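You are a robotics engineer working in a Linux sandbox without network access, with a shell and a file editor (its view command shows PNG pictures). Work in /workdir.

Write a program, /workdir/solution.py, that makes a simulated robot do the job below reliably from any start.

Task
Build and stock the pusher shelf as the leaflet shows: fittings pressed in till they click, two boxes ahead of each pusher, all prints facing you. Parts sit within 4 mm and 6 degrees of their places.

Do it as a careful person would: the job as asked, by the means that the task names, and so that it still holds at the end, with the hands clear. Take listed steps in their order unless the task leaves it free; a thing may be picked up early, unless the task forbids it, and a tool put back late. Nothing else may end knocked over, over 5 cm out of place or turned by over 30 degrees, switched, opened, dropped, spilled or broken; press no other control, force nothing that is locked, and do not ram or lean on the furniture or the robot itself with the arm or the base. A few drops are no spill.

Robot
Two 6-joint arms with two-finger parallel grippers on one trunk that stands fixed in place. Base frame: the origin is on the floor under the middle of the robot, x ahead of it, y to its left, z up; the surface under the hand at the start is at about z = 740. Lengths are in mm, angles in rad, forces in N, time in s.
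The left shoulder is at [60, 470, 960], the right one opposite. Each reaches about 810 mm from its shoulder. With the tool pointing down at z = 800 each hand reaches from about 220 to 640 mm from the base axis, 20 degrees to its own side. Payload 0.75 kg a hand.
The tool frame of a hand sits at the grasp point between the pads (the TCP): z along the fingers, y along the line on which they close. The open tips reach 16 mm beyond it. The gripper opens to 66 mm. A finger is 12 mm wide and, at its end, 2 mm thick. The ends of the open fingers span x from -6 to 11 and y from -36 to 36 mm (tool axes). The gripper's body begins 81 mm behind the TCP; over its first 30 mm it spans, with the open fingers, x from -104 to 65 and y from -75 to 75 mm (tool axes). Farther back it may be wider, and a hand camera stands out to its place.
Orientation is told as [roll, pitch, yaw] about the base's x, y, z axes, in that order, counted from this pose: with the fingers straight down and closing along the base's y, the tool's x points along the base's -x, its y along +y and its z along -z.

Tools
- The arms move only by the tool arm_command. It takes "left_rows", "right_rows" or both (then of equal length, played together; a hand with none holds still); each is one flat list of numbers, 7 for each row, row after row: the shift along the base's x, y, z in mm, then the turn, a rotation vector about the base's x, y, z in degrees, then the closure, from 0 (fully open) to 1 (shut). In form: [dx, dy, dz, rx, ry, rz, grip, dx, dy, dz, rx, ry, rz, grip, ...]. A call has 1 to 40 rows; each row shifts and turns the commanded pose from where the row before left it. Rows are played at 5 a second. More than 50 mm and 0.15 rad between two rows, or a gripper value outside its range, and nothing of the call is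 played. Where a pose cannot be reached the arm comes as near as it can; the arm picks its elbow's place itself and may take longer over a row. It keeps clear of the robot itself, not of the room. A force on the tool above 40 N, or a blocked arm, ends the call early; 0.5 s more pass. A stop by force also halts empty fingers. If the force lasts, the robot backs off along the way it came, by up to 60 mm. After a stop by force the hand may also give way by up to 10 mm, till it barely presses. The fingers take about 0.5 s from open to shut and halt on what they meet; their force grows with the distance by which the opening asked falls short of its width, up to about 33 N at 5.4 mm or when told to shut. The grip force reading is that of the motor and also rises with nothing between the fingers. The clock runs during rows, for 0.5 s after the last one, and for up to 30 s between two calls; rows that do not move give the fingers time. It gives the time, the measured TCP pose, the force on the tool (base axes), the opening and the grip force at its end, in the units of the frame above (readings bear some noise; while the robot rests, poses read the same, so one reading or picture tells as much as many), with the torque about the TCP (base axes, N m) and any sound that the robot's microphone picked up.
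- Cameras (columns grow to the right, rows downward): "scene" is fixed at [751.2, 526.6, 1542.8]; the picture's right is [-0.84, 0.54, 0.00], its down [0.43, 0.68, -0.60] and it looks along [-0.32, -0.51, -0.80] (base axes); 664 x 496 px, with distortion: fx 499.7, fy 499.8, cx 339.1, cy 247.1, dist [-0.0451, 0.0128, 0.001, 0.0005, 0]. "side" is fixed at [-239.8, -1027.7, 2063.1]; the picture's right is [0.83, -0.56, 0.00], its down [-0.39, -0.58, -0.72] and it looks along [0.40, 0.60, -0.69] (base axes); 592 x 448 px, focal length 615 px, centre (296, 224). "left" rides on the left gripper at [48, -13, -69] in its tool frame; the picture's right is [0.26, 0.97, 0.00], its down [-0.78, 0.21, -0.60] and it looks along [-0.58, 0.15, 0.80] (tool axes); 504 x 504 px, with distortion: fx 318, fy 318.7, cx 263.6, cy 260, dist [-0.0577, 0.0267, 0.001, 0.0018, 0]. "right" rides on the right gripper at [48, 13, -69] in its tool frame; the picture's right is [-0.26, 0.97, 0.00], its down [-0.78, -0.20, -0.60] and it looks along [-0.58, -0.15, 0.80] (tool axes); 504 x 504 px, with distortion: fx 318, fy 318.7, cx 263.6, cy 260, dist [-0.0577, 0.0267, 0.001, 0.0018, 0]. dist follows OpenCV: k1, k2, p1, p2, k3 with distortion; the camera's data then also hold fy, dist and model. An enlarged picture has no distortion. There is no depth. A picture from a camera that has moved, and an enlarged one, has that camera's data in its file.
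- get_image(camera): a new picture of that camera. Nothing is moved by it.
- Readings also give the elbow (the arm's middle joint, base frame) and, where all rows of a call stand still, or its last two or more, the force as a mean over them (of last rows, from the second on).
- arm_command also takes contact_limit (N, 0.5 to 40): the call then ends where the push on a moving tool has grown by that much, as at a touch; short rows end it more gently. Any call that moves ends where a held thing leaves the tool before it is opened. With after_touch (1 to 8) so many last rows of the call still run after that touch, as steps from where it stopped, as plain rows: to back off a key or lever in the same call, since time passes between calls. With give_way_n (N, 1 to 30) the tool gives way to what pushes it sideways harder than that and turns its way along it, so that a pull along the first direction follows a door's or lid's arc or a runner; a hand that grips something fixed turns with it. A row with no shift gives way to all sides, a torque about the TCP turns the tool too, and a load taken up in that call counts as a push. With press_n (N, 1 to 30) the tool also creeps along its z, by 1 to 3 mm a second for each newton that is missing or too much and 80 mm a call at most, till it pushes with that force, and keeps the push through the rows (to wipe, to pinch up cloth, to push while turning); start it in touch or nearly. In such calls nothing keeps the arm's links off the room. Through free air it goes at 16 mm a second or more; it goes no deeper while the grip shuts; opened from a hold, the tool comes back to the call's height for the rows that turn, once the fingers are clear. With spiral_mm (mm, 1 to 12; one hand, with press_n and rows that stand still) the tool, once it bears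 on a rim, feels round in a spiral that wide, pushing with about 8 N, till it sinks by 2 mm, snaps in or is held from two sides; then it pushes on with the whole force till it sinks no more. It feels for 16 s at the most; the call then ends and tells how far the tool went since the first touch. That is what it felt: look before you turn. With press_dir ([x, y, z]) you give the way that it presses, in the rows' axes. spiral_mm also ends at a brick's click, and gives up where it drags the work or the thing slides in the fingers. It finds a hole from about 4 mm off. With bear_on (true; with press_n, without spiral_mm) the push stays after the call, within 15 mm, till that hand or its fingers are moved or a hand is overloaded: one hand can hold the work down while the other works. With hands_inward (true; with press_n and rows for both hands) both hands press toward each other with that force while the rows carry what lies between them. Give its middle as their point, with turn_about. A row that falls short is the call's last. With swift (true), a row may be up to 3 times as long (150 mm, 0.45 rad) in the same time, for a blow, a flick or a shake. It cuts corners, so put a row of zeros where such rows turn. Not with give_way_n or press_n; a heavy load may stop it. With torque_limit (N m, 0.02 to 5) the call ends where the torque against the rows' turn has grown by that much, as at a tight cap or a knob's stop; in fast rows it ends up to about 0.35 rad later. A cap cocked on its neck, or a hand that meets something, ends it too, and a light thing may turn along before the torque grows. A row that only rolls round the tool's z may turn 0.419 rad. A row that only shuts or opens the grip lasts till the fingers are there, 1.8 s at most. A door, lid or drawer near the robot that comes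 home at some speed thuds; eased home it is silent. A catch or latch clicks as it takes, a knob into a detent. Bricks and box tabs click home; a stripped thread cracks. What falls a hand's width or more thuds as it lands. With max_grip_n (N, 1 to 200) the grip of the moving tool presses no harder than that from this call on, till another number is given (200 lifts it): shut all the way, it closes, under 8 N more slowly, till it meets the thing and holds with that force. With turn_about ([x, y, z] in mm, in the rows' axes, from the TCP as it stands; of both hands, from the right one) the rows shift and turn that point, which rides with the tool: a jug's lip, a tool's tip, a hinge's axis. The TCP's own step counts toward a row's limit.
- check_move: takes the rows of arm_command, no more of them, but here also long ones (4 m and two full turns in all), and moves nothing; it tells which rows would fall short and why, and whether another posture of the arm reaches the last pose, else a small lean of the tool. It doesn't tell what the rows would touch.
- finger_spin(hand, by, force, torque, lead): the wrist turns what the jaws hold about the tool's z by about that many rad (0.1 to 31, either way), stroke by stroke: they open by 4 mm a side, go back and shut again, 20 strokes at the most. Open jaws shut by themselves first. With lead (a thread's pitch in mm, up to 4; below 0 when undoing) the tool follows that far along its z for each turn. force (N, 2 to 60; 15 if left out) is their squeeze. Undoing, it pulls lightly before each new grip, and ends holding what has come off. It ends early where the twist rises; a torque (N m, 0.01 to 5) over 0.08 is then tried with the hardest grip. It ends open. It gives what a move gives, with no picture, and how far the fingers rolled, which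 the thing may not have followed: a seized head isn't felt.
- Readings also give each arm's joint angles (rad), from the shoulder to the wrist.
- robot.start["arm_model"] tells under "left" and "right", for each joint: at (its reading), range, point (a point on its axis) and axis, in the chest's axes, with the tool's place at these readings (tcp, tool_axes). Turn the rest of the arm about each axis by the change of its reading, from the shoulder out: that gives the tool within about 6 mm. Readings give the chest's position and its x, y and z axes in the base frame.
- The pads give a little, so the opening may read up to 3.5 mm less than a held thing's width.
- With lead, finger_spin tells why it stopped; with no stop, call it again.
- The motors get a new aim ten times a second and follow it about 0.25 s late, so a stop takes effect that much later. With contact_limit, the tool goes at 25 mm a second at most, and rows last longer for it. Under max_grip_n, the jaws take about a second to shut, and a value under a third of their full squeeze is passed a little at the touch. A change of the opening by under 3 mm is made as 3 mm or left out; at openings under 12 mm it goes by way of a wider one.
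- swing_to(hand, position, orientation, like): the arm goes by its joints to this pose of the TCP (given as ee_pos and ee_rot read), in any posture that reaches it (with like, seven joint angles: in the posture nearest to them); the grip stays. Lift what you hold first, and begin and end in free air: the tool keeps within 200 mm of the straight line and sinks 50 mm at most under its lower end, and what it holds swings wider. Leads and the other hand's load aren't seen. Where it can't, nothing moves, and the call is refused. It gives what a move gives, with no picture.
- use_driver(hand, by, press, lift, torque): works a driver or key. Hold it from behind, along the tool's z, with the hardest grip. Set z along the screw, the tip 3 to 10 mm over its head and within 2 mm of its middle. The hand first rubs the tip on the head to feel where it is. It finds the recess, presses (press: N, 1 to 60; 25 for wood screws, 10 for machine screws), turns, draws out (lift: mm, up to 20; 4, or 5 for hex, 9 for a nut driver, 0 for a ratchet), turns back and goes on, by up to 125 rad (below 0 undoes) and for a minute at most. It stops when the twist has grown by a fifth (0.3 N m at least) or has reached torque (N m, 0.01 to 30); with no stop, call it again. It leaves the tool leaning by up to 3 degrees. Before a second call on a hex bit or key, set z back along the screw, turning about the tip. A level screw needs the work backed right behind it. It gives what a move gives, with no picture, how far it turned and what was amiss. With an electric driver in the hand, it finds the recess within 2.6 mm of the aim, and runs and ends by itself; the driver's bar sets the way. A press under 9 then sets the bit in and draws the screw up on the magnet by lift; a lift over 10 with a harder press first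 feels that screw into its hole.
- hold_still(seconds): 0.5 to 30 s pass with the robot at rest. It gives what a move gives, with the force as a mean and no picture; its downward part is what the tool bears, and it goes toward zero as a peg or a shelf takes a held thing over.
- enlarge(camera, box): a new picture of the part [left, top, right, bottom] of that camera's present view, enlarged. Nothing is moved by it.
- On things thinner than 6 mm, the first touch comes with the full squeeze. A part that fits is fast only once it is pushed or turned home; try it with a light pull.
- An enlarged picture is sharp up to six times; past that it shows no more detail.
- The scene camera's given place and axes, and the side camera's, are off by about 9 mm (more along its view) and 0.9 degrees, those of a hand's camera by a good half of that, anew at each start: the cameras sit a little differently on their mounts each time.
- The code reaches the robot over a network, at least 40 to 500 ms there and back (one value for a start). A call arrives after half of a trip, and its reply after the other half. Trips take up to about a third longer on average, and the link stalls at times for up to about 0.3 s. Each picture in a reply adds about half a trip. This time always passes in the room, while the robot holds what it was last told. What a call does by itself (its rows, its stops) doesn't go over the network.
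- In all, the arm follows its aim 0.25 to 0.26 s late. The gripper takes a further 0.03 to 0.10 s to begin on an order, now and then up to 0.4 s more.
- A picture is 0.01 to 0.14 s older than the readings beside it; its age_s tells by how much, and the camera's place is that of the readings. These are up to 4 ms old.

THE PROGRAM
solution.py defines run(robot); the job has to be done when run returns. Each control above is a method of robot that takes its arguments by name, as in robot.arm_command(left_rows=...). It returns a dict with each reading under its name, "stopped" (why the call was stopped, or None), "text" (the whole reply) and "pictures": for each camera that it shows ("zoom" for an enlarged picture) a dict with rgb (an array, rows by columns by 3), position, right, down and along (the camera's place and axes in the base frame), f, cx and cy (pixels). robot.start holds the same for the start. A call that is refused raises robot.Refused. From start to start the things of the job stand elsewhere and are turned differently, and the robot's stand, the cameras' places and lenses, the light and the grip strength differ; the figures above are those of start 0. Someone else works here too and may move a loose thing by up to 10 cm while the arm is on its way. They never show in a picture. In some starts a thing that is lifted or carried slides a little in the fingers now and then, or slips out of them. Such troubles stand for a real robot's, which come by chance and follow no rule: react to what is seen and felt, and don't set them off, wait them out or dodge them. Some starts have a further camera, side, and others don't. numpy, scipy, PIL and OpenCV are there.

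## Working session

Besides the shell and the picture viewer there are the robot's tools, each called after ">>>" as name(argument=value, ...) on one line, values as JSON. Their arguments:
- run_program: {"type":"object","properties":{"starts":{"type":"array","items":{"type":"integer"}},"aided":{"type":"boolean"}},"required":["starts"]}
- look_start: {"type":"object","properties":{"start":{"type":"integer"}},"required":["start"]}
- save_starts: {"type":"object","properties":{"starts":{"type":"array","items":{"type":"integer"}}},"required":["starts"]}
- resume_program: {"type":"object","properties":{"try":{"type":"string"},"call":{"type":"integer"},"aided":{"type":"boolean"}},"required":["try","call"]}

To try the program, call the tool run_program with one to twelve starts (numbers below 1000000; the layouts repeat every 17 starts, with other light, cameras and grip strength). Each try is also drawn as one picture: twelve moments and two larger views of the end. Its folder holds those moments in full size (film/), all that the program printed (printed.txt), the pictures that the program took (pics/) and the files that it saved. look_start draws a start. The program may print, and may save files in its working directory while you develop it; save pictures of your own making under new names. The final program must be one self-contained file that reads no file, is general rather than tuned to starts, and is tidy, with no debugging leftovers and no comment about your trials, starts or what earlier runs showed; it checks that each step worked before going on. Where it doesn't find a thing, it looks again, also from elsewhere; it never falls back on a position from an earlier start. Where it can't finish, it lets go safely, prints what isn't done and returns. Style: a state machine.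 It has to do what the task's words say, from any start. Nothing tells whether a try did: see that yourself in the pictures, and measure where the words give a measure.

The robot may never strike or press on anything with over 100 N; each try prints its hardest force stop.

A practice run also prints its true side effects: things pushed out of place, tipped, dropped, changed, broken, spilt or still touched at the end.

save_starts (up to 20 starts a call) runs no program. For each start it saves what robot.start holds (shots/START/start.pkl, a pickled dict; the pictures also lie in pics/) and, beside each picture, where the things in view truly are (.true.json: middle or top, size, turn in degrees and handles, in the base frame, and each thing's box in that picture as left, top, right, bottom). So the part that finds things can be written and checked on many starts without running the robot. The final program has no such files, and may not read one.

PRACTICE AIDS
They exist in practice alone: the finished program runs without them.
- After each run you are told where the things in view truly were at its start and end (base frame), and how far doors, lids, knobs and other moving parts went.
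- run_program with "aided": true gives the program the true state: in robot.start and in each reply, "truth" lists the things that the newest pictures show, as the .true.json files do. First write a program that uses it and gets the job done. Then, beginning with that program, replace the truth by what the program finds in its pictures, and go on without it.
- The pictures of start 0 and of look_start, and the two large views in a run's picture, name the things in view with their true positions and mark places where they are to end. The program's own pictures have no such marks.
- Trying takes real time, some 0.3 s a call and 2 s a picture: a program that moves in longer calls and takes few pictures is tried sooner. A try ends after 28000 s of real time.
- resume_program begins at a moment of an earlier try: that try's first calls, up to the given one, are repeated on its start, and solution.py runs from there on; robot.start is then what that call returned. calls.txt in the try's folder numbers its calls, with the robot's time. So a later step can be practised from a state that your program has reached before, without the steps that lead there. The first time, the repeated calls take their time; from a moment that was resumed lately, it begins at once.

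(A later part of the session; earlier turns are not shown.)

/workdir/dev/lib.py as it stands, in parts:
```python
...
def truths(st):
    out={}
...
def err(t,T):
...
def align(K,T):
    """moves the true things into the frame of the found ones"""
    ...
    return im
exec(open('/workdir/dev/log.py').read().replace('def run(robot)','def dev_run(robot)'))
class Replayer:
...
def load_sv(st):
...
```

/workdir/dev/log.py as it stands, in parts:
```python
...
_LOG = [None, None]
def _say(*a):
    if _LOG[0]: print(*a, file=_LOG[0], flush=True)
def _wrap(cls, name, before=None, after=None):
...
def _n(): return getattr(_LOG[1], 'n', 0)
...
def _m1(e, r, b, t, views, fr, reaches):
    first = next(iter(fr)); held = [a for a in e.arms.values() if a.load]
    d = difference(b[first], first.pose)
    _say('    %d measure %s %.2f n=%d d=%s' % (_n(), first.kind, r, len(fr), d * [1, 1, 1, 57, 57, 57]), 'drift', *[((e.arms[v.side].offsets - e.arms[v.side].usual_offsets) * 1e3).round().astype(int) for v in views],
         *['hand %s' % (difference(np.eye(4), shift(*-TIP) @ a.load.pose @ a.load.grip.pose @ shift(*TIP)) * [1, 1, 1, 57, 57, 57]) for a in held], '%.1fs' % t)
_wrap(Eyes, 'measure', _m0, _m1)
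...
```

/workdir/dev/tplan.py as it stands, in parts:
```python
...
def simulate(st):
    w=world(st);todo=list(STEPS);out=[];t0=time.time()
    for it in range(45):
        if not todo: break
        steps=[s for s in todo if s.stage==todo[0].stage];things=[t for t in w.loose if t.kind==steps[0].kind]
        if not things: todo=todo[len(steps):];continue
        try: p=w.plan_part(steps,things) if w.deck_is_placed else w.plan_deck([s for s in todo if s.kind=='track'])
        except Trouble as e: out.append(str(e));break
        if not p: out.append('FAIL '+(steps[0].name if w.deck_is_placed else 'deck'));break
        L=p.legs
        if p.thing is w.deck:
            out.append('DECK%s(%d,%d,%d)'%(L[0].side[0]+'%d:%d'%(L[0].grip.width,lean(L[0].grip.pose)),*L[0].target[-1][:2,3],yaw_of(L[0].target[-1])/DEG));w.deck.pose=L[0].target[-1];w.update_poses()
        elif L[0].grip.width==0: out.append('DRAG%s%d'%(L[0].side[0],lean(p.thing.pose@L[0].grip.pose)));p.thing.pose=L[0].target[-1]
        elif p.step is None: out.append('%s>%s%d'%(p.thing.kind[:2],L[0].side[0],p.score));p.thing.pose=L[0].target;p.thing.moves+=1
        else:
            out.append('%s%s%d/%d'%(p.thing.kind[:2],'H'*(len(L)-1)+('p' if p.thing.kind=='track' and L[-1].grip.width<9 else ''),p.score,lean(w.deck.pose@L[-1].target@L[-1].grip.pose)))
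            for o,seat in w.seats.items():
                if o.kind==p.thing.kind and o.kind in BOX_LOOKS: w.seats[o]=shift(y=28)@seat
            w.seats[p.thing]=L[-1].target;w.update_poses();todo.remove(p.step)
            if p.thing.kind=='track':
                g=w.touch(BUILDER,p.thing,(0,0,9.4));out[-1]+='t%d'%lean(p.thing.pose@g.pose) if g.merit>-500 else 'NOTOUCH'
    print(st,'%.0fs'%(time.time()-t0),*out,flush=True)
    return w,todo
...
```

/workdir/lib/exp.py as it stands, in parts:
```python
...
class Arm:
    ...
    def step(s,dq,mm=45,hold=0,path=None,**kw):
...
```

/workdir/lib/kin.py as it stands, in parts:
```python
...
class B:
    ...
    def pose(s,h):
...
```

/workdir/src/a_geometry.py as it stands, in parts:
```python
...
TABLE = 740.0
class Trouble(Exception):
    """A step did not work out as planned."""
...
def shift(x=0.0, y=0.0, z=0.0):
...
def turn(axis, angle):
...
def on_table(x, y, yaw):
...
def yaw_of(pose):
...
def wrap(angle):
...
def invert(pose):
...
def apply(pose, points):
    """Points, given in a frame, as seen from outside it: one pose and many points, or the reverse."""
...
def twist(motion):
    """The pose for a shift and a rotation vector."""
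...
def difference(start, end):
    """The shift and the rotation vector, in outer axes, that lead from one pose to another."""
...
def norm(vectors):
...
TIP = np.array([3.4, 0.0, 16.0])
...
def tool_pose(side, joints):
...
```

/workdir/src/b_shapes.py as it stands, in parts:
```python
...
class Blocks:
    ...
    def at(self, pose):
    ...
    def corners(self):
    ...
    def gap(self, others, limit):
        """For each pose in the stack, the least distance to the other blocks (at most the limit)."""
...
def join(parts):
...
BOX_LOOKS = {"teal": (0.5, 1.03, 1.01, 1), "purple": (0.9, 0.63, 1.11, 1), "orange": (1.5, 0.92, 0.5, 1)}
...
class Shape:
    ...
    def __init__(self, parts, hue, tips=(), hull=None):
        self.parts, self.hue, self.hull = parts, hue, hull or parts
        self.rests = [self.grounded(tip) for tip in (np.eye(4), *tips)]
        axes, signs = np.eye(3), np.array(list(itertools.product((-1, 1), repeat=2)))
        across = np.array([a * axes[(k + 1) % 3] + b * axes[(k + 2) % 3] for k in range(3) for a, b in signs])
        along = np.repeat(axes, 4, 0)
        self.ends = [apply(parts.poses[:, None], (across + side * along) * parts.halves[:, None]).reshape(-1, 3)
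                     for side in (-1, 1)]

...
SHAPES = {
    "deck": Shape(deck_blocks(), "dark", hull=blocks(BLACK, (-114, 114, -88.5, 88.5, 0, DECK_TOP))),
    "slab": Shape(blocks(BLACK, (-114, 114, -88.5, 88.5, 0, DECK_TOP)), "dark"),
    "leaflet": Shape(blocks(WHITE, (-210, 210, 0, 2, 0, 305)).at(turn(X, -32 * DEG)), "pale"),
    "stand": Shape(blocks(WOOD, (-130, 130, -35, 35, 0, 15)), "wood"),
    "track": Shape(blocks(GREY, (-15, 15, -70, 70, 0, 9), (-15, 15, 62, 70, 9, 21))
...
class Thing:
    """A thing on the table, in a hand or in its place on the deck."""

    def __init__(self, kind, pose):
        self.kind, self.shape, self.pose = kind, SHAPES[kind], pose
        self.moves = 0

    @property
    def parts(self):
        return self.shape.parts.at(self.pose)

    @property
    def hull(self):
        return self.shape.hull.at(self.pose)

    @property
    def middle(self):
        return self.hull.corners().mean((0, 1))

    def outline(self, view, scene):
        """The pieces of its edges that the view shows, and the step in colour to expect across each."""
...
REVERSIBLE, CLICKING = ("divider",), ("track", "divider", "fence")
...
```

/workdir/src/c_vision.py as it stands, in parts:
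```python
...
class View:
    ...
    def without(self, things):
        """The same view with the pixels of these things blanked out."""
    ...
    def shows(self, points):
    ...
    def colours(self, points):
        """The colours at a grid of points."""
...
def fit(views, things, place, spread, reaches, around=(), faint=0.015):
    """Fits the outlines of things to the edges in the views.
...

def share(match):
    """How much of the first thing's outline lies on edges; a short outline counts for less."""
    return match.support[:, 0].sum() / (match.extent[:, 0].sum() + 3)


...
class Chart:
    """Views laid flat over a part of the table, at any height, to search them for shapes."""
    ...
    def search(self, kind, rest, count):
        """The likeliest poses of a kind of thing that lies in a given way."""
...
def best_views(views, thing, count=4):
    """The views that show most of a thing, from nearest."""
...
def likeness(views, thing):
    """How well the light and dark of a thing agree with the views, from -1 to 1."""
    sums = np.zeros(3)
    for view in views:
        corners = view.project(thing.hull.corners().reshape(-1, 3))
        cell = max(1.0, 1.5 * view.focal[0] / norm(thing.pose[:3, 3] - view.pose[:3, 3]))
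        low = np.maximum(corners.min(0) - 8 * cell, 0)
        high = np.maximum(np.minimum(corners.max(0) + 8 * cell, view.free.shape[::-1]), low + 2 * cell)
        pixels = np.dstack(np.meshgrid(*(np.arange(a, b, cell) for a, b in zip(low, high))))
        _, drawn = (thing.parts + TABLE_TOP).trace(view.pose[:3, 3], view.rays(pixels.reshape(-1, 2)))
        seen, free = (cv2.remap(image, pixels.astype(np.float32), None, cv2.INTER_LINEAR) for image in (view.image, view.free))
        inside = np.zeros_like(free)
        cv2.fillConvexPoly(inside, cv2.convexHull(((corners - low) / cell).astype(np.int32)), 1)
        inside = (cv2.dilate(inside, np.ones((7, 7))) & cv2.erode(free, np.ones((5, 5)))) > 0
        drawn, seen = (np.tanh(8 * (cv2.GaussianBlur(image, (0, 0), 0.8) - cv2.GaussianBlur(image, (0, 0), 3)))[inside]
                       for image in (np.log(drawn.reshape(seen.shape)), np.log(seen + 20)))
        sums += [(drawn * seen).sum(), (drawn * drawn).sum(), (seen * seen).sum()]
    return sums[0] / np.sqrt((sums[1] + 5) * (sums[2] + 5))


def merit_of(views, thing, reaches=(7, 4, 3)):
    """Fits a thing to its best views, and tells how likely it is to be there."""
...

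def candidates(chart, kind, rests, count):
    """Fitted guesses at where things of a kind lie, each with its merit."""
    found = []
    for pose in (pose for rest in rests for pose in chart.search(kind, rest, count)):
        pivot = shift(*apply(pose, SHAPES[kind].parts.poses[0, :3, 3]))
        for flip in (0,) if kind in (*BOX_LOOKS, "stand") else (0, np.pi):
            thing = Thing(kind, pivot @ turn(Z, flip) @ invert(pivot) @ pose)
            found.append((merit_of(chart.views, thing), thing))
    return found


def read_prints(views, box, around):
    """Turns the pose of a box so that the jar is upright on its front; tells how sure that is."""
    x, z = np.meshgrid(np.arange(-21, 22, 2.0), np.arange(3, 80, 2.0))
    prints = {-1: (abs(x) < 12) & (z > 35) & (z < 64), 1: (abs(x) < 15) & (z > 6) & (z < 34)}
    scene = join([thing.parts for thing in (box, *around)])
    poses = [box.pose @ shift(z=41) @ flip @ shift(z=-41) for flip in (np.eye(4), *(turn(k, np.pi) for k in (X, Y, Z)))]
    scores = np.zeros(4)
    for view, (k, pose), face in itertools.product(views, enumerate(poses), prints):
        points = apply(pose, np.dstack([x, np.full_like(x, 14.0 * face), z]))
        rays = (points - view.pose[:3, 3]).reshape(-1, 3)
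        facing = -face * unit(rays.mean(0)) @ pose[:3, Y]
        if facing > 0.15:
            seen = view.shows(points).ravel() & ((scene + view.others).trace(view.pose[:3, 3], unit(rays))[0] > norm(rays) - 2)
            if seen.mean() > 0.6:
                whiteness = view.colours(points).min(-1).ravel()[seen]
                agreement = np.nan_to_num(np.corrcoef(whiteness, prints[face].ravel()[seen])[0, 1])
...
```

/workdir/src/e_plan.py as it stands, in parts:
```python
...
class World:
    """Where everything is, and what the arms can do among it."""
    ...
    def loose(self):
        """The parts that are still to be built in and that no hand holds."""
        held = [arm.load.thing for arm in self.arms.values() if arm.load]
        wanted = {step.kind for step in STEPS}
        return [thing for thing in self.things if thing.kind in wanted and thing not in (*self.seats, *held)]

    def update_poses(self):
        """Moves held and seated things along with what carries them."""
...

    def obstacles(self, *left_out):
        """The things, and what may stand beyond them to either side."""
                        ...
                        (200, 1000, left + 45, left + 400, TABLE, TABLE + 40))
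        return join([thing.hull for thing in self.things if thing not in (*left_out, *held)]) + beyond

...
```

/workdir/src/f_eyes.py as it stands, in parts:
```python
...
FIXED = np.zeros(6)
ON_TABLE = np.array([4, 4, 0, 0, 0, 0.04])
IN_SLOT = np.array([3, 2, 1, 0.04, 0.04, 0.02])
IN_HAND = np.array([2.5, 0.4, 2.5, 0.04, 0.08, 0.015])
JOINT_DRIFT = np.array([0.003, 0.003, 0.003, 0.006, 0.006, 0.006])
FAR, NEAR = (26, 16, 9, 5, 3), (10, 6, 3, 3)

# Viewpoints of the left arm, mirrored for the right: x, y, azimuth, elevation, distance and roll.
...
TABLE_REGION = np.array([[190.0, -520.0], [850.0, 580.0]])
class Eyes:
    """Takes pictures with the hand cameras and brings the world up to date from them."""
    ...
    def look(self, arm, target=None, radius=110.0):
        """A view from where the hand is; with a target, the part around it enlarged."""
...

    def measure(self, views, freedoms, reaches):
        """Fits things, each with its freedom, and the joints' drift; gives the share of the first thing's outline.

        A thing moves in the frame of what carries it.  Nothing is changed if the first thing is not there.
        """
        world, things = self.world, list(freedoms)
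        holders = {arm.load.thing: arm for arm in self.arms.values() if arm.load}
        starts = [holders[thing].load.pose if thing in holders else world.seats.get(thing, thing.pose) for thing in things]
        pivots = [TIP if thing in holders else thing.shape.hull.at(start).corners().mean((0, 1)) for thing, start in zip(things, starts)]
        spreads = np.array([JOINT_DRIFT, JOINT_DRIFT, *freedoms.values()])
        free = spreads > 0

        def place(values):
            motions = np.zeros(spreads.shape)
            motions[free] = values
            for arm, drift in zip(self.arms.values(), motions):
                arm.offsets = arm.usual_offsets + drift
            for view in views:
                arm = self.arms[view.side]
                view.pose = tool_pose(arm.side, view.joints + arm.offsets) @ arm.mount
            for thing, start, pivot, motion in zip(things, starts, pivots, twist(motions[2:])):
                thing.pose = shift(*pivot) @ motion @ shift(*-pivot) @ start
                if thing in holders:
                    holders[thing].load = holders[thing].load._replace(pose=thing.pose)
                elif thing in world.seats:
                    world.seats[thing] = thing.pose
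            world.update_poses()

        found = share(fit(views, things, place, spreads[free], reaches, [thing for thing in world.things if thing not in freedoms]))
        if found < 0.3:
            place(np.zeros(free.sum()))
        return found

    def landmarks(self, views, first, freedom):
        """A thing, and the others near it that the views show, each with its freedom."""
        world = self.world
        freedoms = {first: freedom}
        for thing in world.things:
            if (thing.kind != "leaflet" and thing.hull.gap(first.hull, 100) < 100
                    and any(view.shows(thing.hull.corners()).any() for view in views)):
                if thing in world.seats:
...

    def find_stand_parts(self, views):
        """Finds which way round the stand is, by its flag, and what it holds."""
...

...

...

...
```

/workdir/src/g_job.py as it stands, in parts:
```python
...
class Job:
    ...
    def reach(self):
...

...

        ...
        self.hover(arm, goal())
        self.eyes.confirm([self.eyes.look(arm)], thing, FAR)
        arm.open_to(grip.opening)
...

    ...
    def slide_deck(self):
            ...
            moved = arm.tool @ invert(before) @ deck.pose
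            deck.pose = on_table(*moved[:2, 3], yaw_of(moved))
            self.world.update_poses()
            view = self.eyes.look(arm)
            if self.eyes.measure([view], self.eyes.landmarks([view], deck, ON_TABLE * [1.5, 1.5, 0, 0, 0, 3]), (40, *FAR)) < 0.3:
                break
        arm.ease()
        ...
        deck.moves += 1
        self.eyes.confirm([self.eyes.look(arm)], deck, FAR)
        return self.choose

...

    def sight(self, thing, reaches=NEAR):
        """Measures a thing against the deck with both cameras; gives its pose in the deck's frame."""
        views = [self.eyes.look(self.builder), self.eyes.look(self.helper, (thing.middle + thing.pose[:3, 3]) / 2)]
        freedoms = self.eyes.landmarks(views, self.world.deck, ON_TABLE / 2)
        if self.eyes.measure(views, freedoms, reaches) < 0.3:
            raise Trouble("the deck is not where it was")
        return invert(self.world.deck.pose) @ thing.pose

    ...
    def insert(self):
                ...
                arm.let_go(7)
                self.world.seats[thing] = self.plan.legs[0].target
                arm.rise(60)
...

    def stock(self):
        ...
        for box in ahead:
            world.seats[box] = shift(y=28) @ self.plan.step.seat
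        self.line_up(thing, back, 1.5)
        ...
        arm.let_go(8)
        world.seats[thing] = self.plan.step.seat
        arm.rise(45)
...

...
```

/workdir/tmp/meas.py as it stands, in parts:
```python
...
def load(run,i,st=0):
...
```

View /workdir/tmp/a.png

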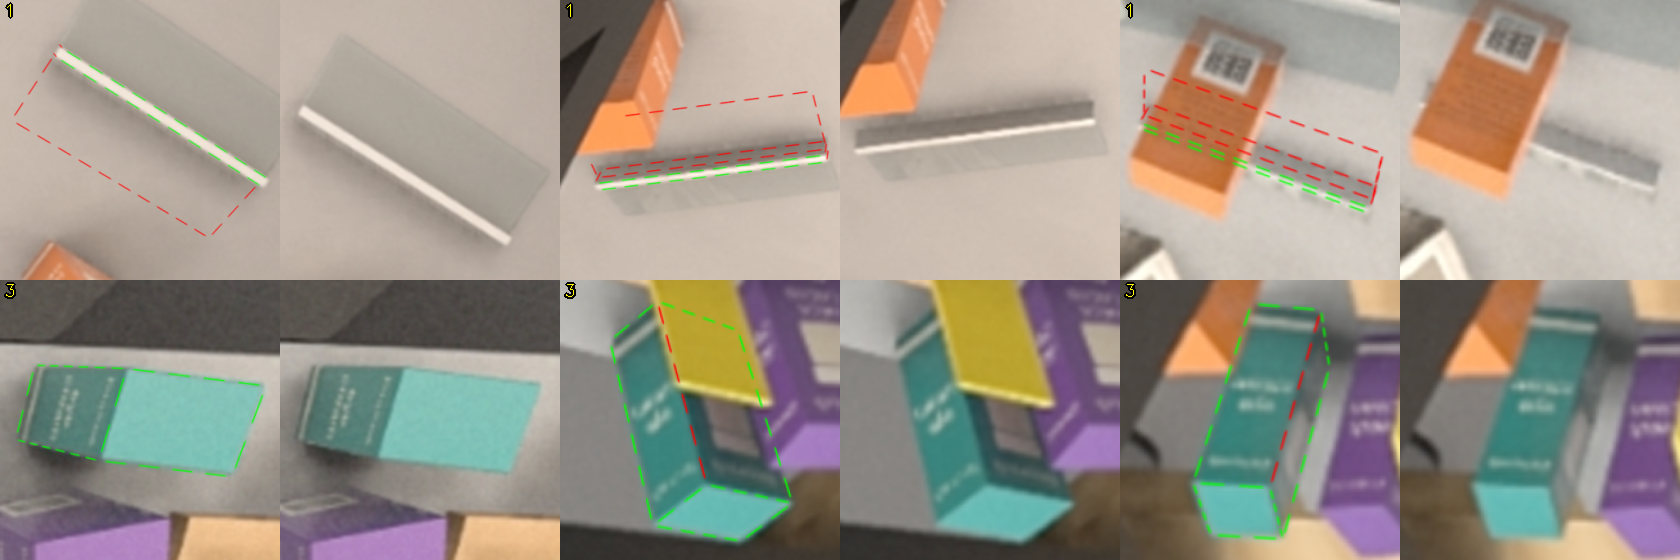

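```bash
cd /workdir; cat > dev/t9.py <<'E'
exec(open('/workdir/dev/lib.py').read())
for st in range(9):
    V,K=load_sv(st);T=list(map(true_thing,truths(st)));align(K,T)
    W=[v.without([k for k in K if k.kind not in('divider','track','leaflet')]) for v in V];o=[]
    for t in T:
        if t.kind=='divider' and t.pose[2,2]<.5:
            merit_of(W,t);r=[]
            y,z=np.meshgrid(np.arange(-60,61,4.),np.arange(16,41,3.));P=apply(t.pose,np.dstack([0*y,y,z]))
            pv=shift(*apply(t.pose,(0,0,2.5)));Q=apply(pv@turn(Z,np.pi)@invert(pv),P)
            for v in best_views(W,t):
                c=[np.log(np.median(v.colours(p)[v.shows(p)],0)) if v.shows(p).sum()>20 else np.full(3,np.nan) for p in (P,Q)];d=c[0]-c[1]
                r.append('%d/%d'%(np.nan_to_num(d[1]*100),np.nan_to_num((d[1]+d[2]-2*d[0])*500)))
            o.append(' '.join(r))
    print(st,' | '.join(o))
E
python3 dev/t9.py
```

```text
0 -4/31 -6/34 -7/28 -6/36 | 3/26 0/26 0/39 6/35 | -7/38 -2/33 -5/36 -6/27
1 3/24 0/27 6/18 14/3 | -7/32 -1/31 -18/-17 -14/-4 | -6/35 35/68 -9/39 4/3
2 -9/39 -14/38 2/7 43/79
3 1/16 0/32 3/17 -4/31 | -5/33 -7/30 -9/33 14/-50 | -19/44 -10/38 -25/45 -25/20
4 -2/29 -14/41 -13/43 -14/37 | 1/-7 -3/32 -2/20 -5/35
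5 -17/31 -12/27 -11/35 -6/28 | -9/31 -8/29 -11/34 -13/30 | -15/45 -11/34 -18/43 -7/43 | -12/51 -8/42 -8/22 -5/41
6 -10/32 -10/35 -9/23 -3/1 | 17/44 18/42 13/40 6/57
7 0/34 -4/34 0/22 -7/38 | 40/-27 49/-24 -11/47 -10/43 | -6/43 -2/45 -26/56 28/-15 | -9/44 -12/48 -7/51 -10/32
8 -4/40 -6/36 -4/37 -7/42 | -3/34 -9/31 -11/32 8/-6 | -7/41 -2/37 0/0 28/19
```

```bash
cd /workdir; python3 - <<'E'
s=open('src/c_vision.py').read()
s=s.replace('''def share(match):
    """How much of the first thing's outline lies on edges; a short outline counts for less."""
    return match.support[:, 0].sum() / (match.extent[:, 0].sum() + 3)''','''def share(match, index=0):
    """How much of a thing's outline lies on edges; a short outline counts for less."""
    return match.support[:, index].sum() / (match.extent[:, index].sum() + 3)''')
s=s.replace('''    """How well the light and dark of a thing agree with the views, from -1 to 1."""
    sums = np.zeros(3)''','''    """How well the light and dark of a thing, and the green tint of a clear one, agree with the views."""
    sums, tints = np.zeros(3), []''')
s=s.replace('''        drawn, seen = (np.tanh(8 * (cv2.GaussianBlur(image, (0, 0), 0.8) - cv2.GaussianBlur(image, (0, 0), 3)))[inside]
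                       for image in (np.log(drawn.reshape(seen.shape)), np.log(seen + 20)))
        sums += [(drawn * seen).sum(), (drawn * drawn).sum(), (seen * seen).sum()]
    return sums[0] / np.sqrt((sums[1] + 5) * (sums[2] + 5))
''','''        drawn, seen = np.log(drawn.reshape(seen.shape)), np.log(seen + 20)
        tinted, greenness = (drawn @ [-2, 1, 1] > 0.03) & (thing.parts.looks[-1, 3] < 1), seen @ [-2, 1, 1]
        if min((inside & tinted).sum(), (inside & ~tinted).sum()) > 100:
            tints.append(np.median(greenness[inside & tinted]) - np.median(greenness[inside & ~tinted]))
        drawn, seen = (np.tanh(8 * (cv2.GaussianBlur(image, (0, 0), 0.8) - cv2.GaussianBlur(image, (0, 0), 3)))[inside]
                       for image in (drawn, seen))
        sums += [(drawn * seen).sum(), (drawn * drawn).sum(), (seen * seen).sum()]
    return sums[0] / np.sqrt((sums[1] + 5) * (sums[2] + 5)) + 8 * np.clip(tints or 0, -0.05, 0.05).mean()
''')
a=s.index("def candidates(");b=s.index("def read_prints(")
s=s[:a]+'''def turned_about(thing):
    """The same thing the other way round, with its main block in the same place."""
    pivot = shift(*thing.parts.poses[0, :3, 3])
    return Thing(thing.kind, pivot @ turn(Z, np.pi) @ invert(pivot) @ thing.pose)


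def candidates(chart, kind, rests, count):
    """Fitted guesses at where things of a kind lie, each with its merit."""
    things = [Thing(kind, pose) for rest in rests for pose in chart.search(kind, rest, count)]
    if kind not in (*BOX_LOOKS, "stand"):
        things += [turned_about(thing) for thing in things]
    return [(merit_of(chart.views, thing), thing) for thing in things]


def polished(views, thing):
    """The best fit among the poses that a long thing is easily mistaken in."""
    rivals = [Thing(thing.kind, thing.pose @ shift(*(slide * thing.shape.length))) for slide in (0, -10, 10, -22, 22)]
    best = max(rivals, key=lambda rival: merit_of(views, rival))
    return max((best, turned_about(best)), key=lambda rival: merit_of(views, rival))


'''+s[b:]
s=s.replace("    scores = np.zeros(4)\n","    scores = 0.25 * np.array([pose[Z, Z] > 0.9 for pose in poses])\n")
open('src/c_vision.py','w').write(s)
s=open('src/b_shapes.py').read()
s=s.replace("        axes, signs = np.eye(3), np.array(list(itertools.product((-1, 1), repeat=2)))\n","        axes, signs = np.eye(3), np.array(list(itertools.product((-1, 1), repeat=2)))\n        self.length = axes[parts.halves[0].argmax()]\n")
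open('src/b_shapes.py','w').write(s)

s=open('src/e_plan.py').read()
s=s.replace('''    @property
    def loose(self):''','''    @property
    def holders(self):
        return {arm.load.thing: arm for arm in self.arms.values() if arm.load}

    @property
    def loose(self):''')
s=s.replace("        held = [arm.load.thing for arm in self.arms.values() if arm.load]\n","").replace("(*self.seats, *held)","(*self.seats, *self.holders)").replace("(*left_out, *held)","(*left_out, *self.holders)")
a=s.index("    def update_poses(");b=s.index("    def obstacles(")
s=s[:a]+'''    def local_pose(self, thing):
        """A thing's pose in the frame of what carries it: a tool, the deck or the table."""
        return self.holders[thing].load.pose if thing in self.holders else self.seats.get(thing, thing.pose)

    def set_local_poses(self, poses):
        """Sets such poses, and moves held and seated things along with what carries them."""
        for thing, pose in poses.items():
            thing.pose = pose
            if thing in self.seats:
                self.seats[thing] = pose
        for thing, arm in self.holders.items():
            arm.load = arm.load._replace(pose=poses.get(thing, arm.load.pose))
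            thing.pose = arm.tool @ arm.load.pose
        for thing, seat in self.seats.items():
            thing.pose = self.deck.pose @ seat

    def seat(self, thing, pose):
        self.seats[thing] = pose
        thing.pose = self.deck.pose @ pose

'''+s[b:]
open('src/e_plan.py','w').write(s)
s=open('dev/tplan.py').read().replace('update_poses()','set_local_poses({})');open('dev/tplan.py','w').write(s)

s=open('src/f_eyes.py').read()
a=s.index("    def measure(");b=s.index("    def find_stand_parts(")
s=s[:a]+'''    def measure(self, views, freedoms, reaches):
        """Fits things, each with its freedom, and the joints' drift; gives the share of each outline that fits.

        Nothing is changed if the first thing is not there.
        """
        world, things = self.world, list(freedoms)
        starts = np.array([world.local_pose(thing) for thing in things])
        pivots = shift(*np.transpose([TIP if thing in world.holders else thing.shape.hull.at(start).corners().mean((0, 1))
                                      for thing, start in zip(things, starts)]))
        spreads = np.array([JOINT_DRIFT, JOINT_DRIFT, *freedoms.values()])
        free = spreads > 0

        def place(values):
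            motions = np.zeros(spreads.shape)
            motions[free] = values
            for arm, drift in zip(self.arms.values(), motions):
                arm.offsets = arm.usual_offsets + drift
            for view in views:
                arm = self.arms[view.side]
                view.pose = tool_pose(arm.side, view.joints + arm.offsets) @ arm.mount
            world.set_local_poses(dict(zip(things, pivots @ twist(motions[2:]) @ invert(pivots) @ starts)))

        match = fit(views, things, place, spreads[free], reaches, [thing for thing in world.things if thing not in freedoms])
        if share(match) < FOUND:
            place(np.zeros(free.sum()))
        return {thing: share(match, index) for index, thing in enumerate(things)}

    def freedom(self, thing):
        if thing in self.world.holders:
            return IN_HAND
        if thing in self.world.seats:
            return FIXED if thing.kind in CLICKING else IN_SLOT
        return IN_SLOT if thing.hull.corners()[..., Z].min() > TABLE + 2 else ON_TABLE

    def landmarks(self, views, first):
        """A thing, and the others near it that the views show, each with its freedom."""
        near = [thing for thing in self.world.things if thing.kind != "leaflet" and thing.hull.gap(first.hull, 80) < 80
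                and any(view.shows(thing.hull.corners()).any() for view in views)]
        return {thing: self.freedom(thing) for thing in (first, *near)}

    def catch(self, views, thing):
        """Tries a thing at several poses near its own, as it may have slid, and keeps the one that fits best."""
        world, start, trials = self.world, self.world.local_pose(thing), []
        for slide in (0, -13, 13):
            world.set_local_poses({thing: start @ shift(*(slide * thing.shape.length))})
            found = self.measure(views, {thing: 1.5 * self.freedom(thing)}, FAR)[thing]
            trials.append((found - abs(slide) / 600, world.local_pose(thing)))
        found, pose = max(trials, key=lambda trial: trial[0])
        world.set_local_poses({thing: pose if found > FOUND else start})

    def confirm(self, views, thing, afresh=False):
        """Measures a thing among its neighbours; it is trouble if it is not about where it was."""
        if afresh:
            self.catch(views, thing)
        if self.measure(views, self.landmarks(views, thing), NEAR)[thing] < FOUND:
            raise Trouble(f"the {thing.kind} is not where it was")

    # -- finding things

    def find(self, views, wanted, region, toppled=False):
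        """Searches a region for things that are not known yet, as many of each kind as are wanted."""
        world, wanted = self.world, Counter(wanted)
        chart = Chart([view.without(world.things) for view in views], *region)
        guesses = [guess for kind, count in wanted.items() for guess in
                   candidates(chart, kind, SHAPES[kind].rests[:None if toppled or kind == "divider" else 1], 2 * count + 2)]
        for merit, thing in sorted(guesses, key=lambda guess: -guess[0]):
            known = join([other.hull for other in world.things if other.kind != "leaflet"])
            if merit > FOUND and wanted[thing.kind] > 0 and thing.hull.gap(known, 5) > -3:
                wanted[thing.kind] -= 1
                world.things.append(thing if thing.kind in BOX_LOOKS else polished(chart.views, thing))

'''+s[b:]
s=s.replace("FAR, NEAR = (26, 16, 9, 5, 3), (10, 6, 3, 3)","FAR, NEAR = (26, 16, 9, 5, 3), (10, 6, 3, 3)\nFOUND = 0.3")
open('src/f_eyes.py','w').write(s)

s=open('src/g_job.py').read()
s=s.replace("thing, FAR)","thing, afresh=True)").replace("deck, FAR)","deck, afresh=True)")
s=s.replace('''            deck.pose = on_table(*moved[:2, 3], yaw_of(moved))
            self.world.update_poses()
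            view = self.eyes.look(arm)
            if self.eyes.measure([view], self.eyes.landmarks([view], deck, ON_TABLE * [1.5, 1.5, 0, 0, 0, 3]), (40, *FAR)) < 0.3:
''','''            self.world.set_local_poses({deck: on_table(*moved[:2, 3], yaw_of(moved))})
            views = [self.eyes.look(arm)]
            freedoms = {**self.eyes.landmarks(views, deck), deck: ON_TABLE * [1.5, 1.5, 0, 0, 0, 3]}
            if self.eyes.measure(views, freedoms, (40, *FAR))[deck] < FOUND:
''')
s=s.replace("def sight(self, thing, reaches=NEAR):","def sight(self, thing, afresh=False):")
s=s.replace('''        freedoms = self.eyes.landmarks(views, self.world.deck, ON_TABLE / 2)
        if self.eyes.measure(views, freedoms, reaches) < 0.3:
            raise Trouble("the deck is not where it was")
''','''        if afresh:
            self.eyes.measure(views, self.eyes.landmarks(views, self.world.deck), FAR)
            self.eyes.catch(views, thing)
        self.eyes.confirm(views, self.world.deck)
''')
s=s.replace("self.world.seats[thing] = self.plan.legs[0].target","self.world.seat(thing, self.plan.legs[0].target)")
s=s.replace("world.seats[box] = shift(y=28) @ self.plan.step.seat","world.seat(box, shift(y=28) @ self.plan.step.seat)").replace("world.seats[thing] = self.plan.step.seat","world.seat(thing, self.plan.step.seat)")
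s=s.replace("        self.world.update_poses()\n","")
open('src/g_job.py','w').write(s)
s=open('dev/log.py').read()
s=s.replace("""'    %d measure %s %.2f n=%d d=%s' % (_n(), first.kind, r, len(fr), d * [1, 1, 1, 57, 57, 57])""","""'    %d measure %s d=%s' % (_n(), ' '.join('%s%d' % (k.kind[:2], 100 * v) for k, v in r.items()), d * [1, 1, 1, 57, 57, 57])""")
s=s.replace("    d = difference(b[first], first.pose)\n","    d = difference(b[first], first.pose)\n    if len(fr) == 1 and reaches is FAR: return _say('      try %d' % (100 * r[first]), d[:3], end='')\n")
s=s.replace("def _say(*a):\n    if _LOG[0]: print(*a,","def _say(*a, **k):\n    if _LOG[0]: print(*a, **k,")
open('dev/log.py','w').write(s)
E
cat > dev/t9.py <<'E'
exec(open('/workdir/dev/lib.py').read())
import multiprocessing as mp
def f(st):
    V,K=load_sv(st);T=list(map(true_thing,truths(st)));align(K,T);w=World({});w.things=[k for k in K if k.kind not in('divider','track','leaflet')];t0=time.time()
    Eyes(None,w).find(V,{'track':3,'divider':4},TABLE_REGION);W=[v.without([k for k in K if k.kind not in('divider','track','leaflet')]) for v in V]
    print(st,'%.0f'%(time.time()-t0),*['%s%d:%.0f/%.0f'%(t.kind[0],100*merit_of(W,t),norm(err(t,T)[0]),err(t,T)[1]) for t in w.things if t.kind in('track','divider')],'prints',*['%.1f'%read_prints(V,b,K)+'X'*int(err(b,T)[1]>90 or abs(wrap(yaw_of(b.pose)-yaw_of(min(T,key=lambda u:norm(u.middle-b.middle)).pose)))>1) for b in K if b.kind in BOX_LOOKS],flush=True)
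mp.Pool(2).map(f,range(9),1)
E
export OMP_NUM_THREADS=1 OPENBLAS_NUM_THREADS=1; python3 dev/t9.py; ./build.py dev
```

```text
1 15 d130:3/0 d112:2/0 d99:2/0 d96:4/0 t77:1/0 t75:1/0 t61:1/0 prints 2.0 1.1 0.6 1.1 0.5 3.2
0 15 d118:2/0 d118:1/1 d116:1/0 d109:1/0 t83:1/1 t69:1/0 t75:1/0 prints 2.2 2.4 1.7 0.8 3.5 1.8
2 15 d135:1/0 d132:1/0 d121:1/0 d104:2/0 t79:1/0 t79:1/0 t69:2/0 prints 2.9 4.6 2.6 2.1 2.5 1.1
3 15 d122:1/0 d120:1/0 d95:4/0 d109:2/0 t76:1/0 t68:1/0 t65:2/0 prints 1.6 1.6 0.0X 0.2 0.8 1.0
4 14 d132:1/0 d131:1/1 d127:1/0 d114:2/0 t76:2/0 t66:0/0 t59:1/0 prints 3.4 0.6 0.8 0.6 1.8 1.0
5 15 d112:1/0 d123:1/1 d109:1/0 d102:2/0 t72:1/0 t67:2/0 t62:2/0 prints 2.7 2.3 4.3 2.1 0.9 1.6
6 15 d137:2/0 d123:1/0 d134:0/0 d129:1/1 t84:1/0 t73:1/0 t69:1/0 prints 3.5 2.4 0.9 3.4 1.7 2.0
7 15 d121:3/0 d120:3/0 d92:2/0 d87:1/0 t77:1/0 t73:1/0 t61:2/0 prints 0.9 1.7 1.5 1.0 1.1 1.4
8 14 d131:1/0 d126:2/0 d110:2/0 d107:2/0 t84:0/0 t77:1/0 t76:2/0 prints 2.5 1.0 0.9 1.4 0.6 1.6
```

```bash
cd /workdir && ls && wc -l src/* && cat build.py
```

```text
build.py
dev
lib
mk.sh
pics
runs
shots
solution.py
src
start0
tmp
   158 src/a_geometry.py
   295 src/b_shapes.py
   408 src/c_vision.py
   180 src/d_arm.py
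   409 src/e_plan.py
   141 src/f_eyes.py
   374 src/g_job.py
  1965 total
#!/usr/bin/env python3
"""build.py final | dev [extra.py] | resume RUN CALL [extra.py]"""
import sys,glob,pickle,base64,zlib
src=''.join(open(f).read() for f in sorted(glob.glob('/workdir/src/*.py')));a=sys.argv[1:]
if a[0]!='final':
    src+=open('/workdir/dev/log.py').read()
    if a[0]=='resume':
        exec(open('/workdir/dev/lib.py').read());run=rundir(a[1]);n=int(a[2]);C=calls(run);n0=C[0][1].get('n',0)
        S=[s for s in states(run) if s[0]==n];S=S[0] if len(a)<4 or a[3].endswith('.py') else [s for s in S if s[1]==a[3]][0]
        rd={}
        for c in C[:n-n0+1]: rd.update({k:v for k,v in c[2].items() if k!='pictures'})
        start=first_start(run);start={'pictures':{k:dict(p,rgb=np.zeros(p['rgb'].shape,np.uint8)) for k,p in start['pictures'].items()}}
        src+='\nimport zlib as _z\n_RESUME=_pickle.loads(_z.decompress(_b64.b64decode(%r)))\n'%base64.b64encode(zlib.compress(pickle.dumps((*S,start,rd))))
        print('resume',run,S[:2])
    if a[-1].endswith('.py'): src+='\n'+open(a[-1]).read()
open('/workdir/solution.py','w').write(src)
```

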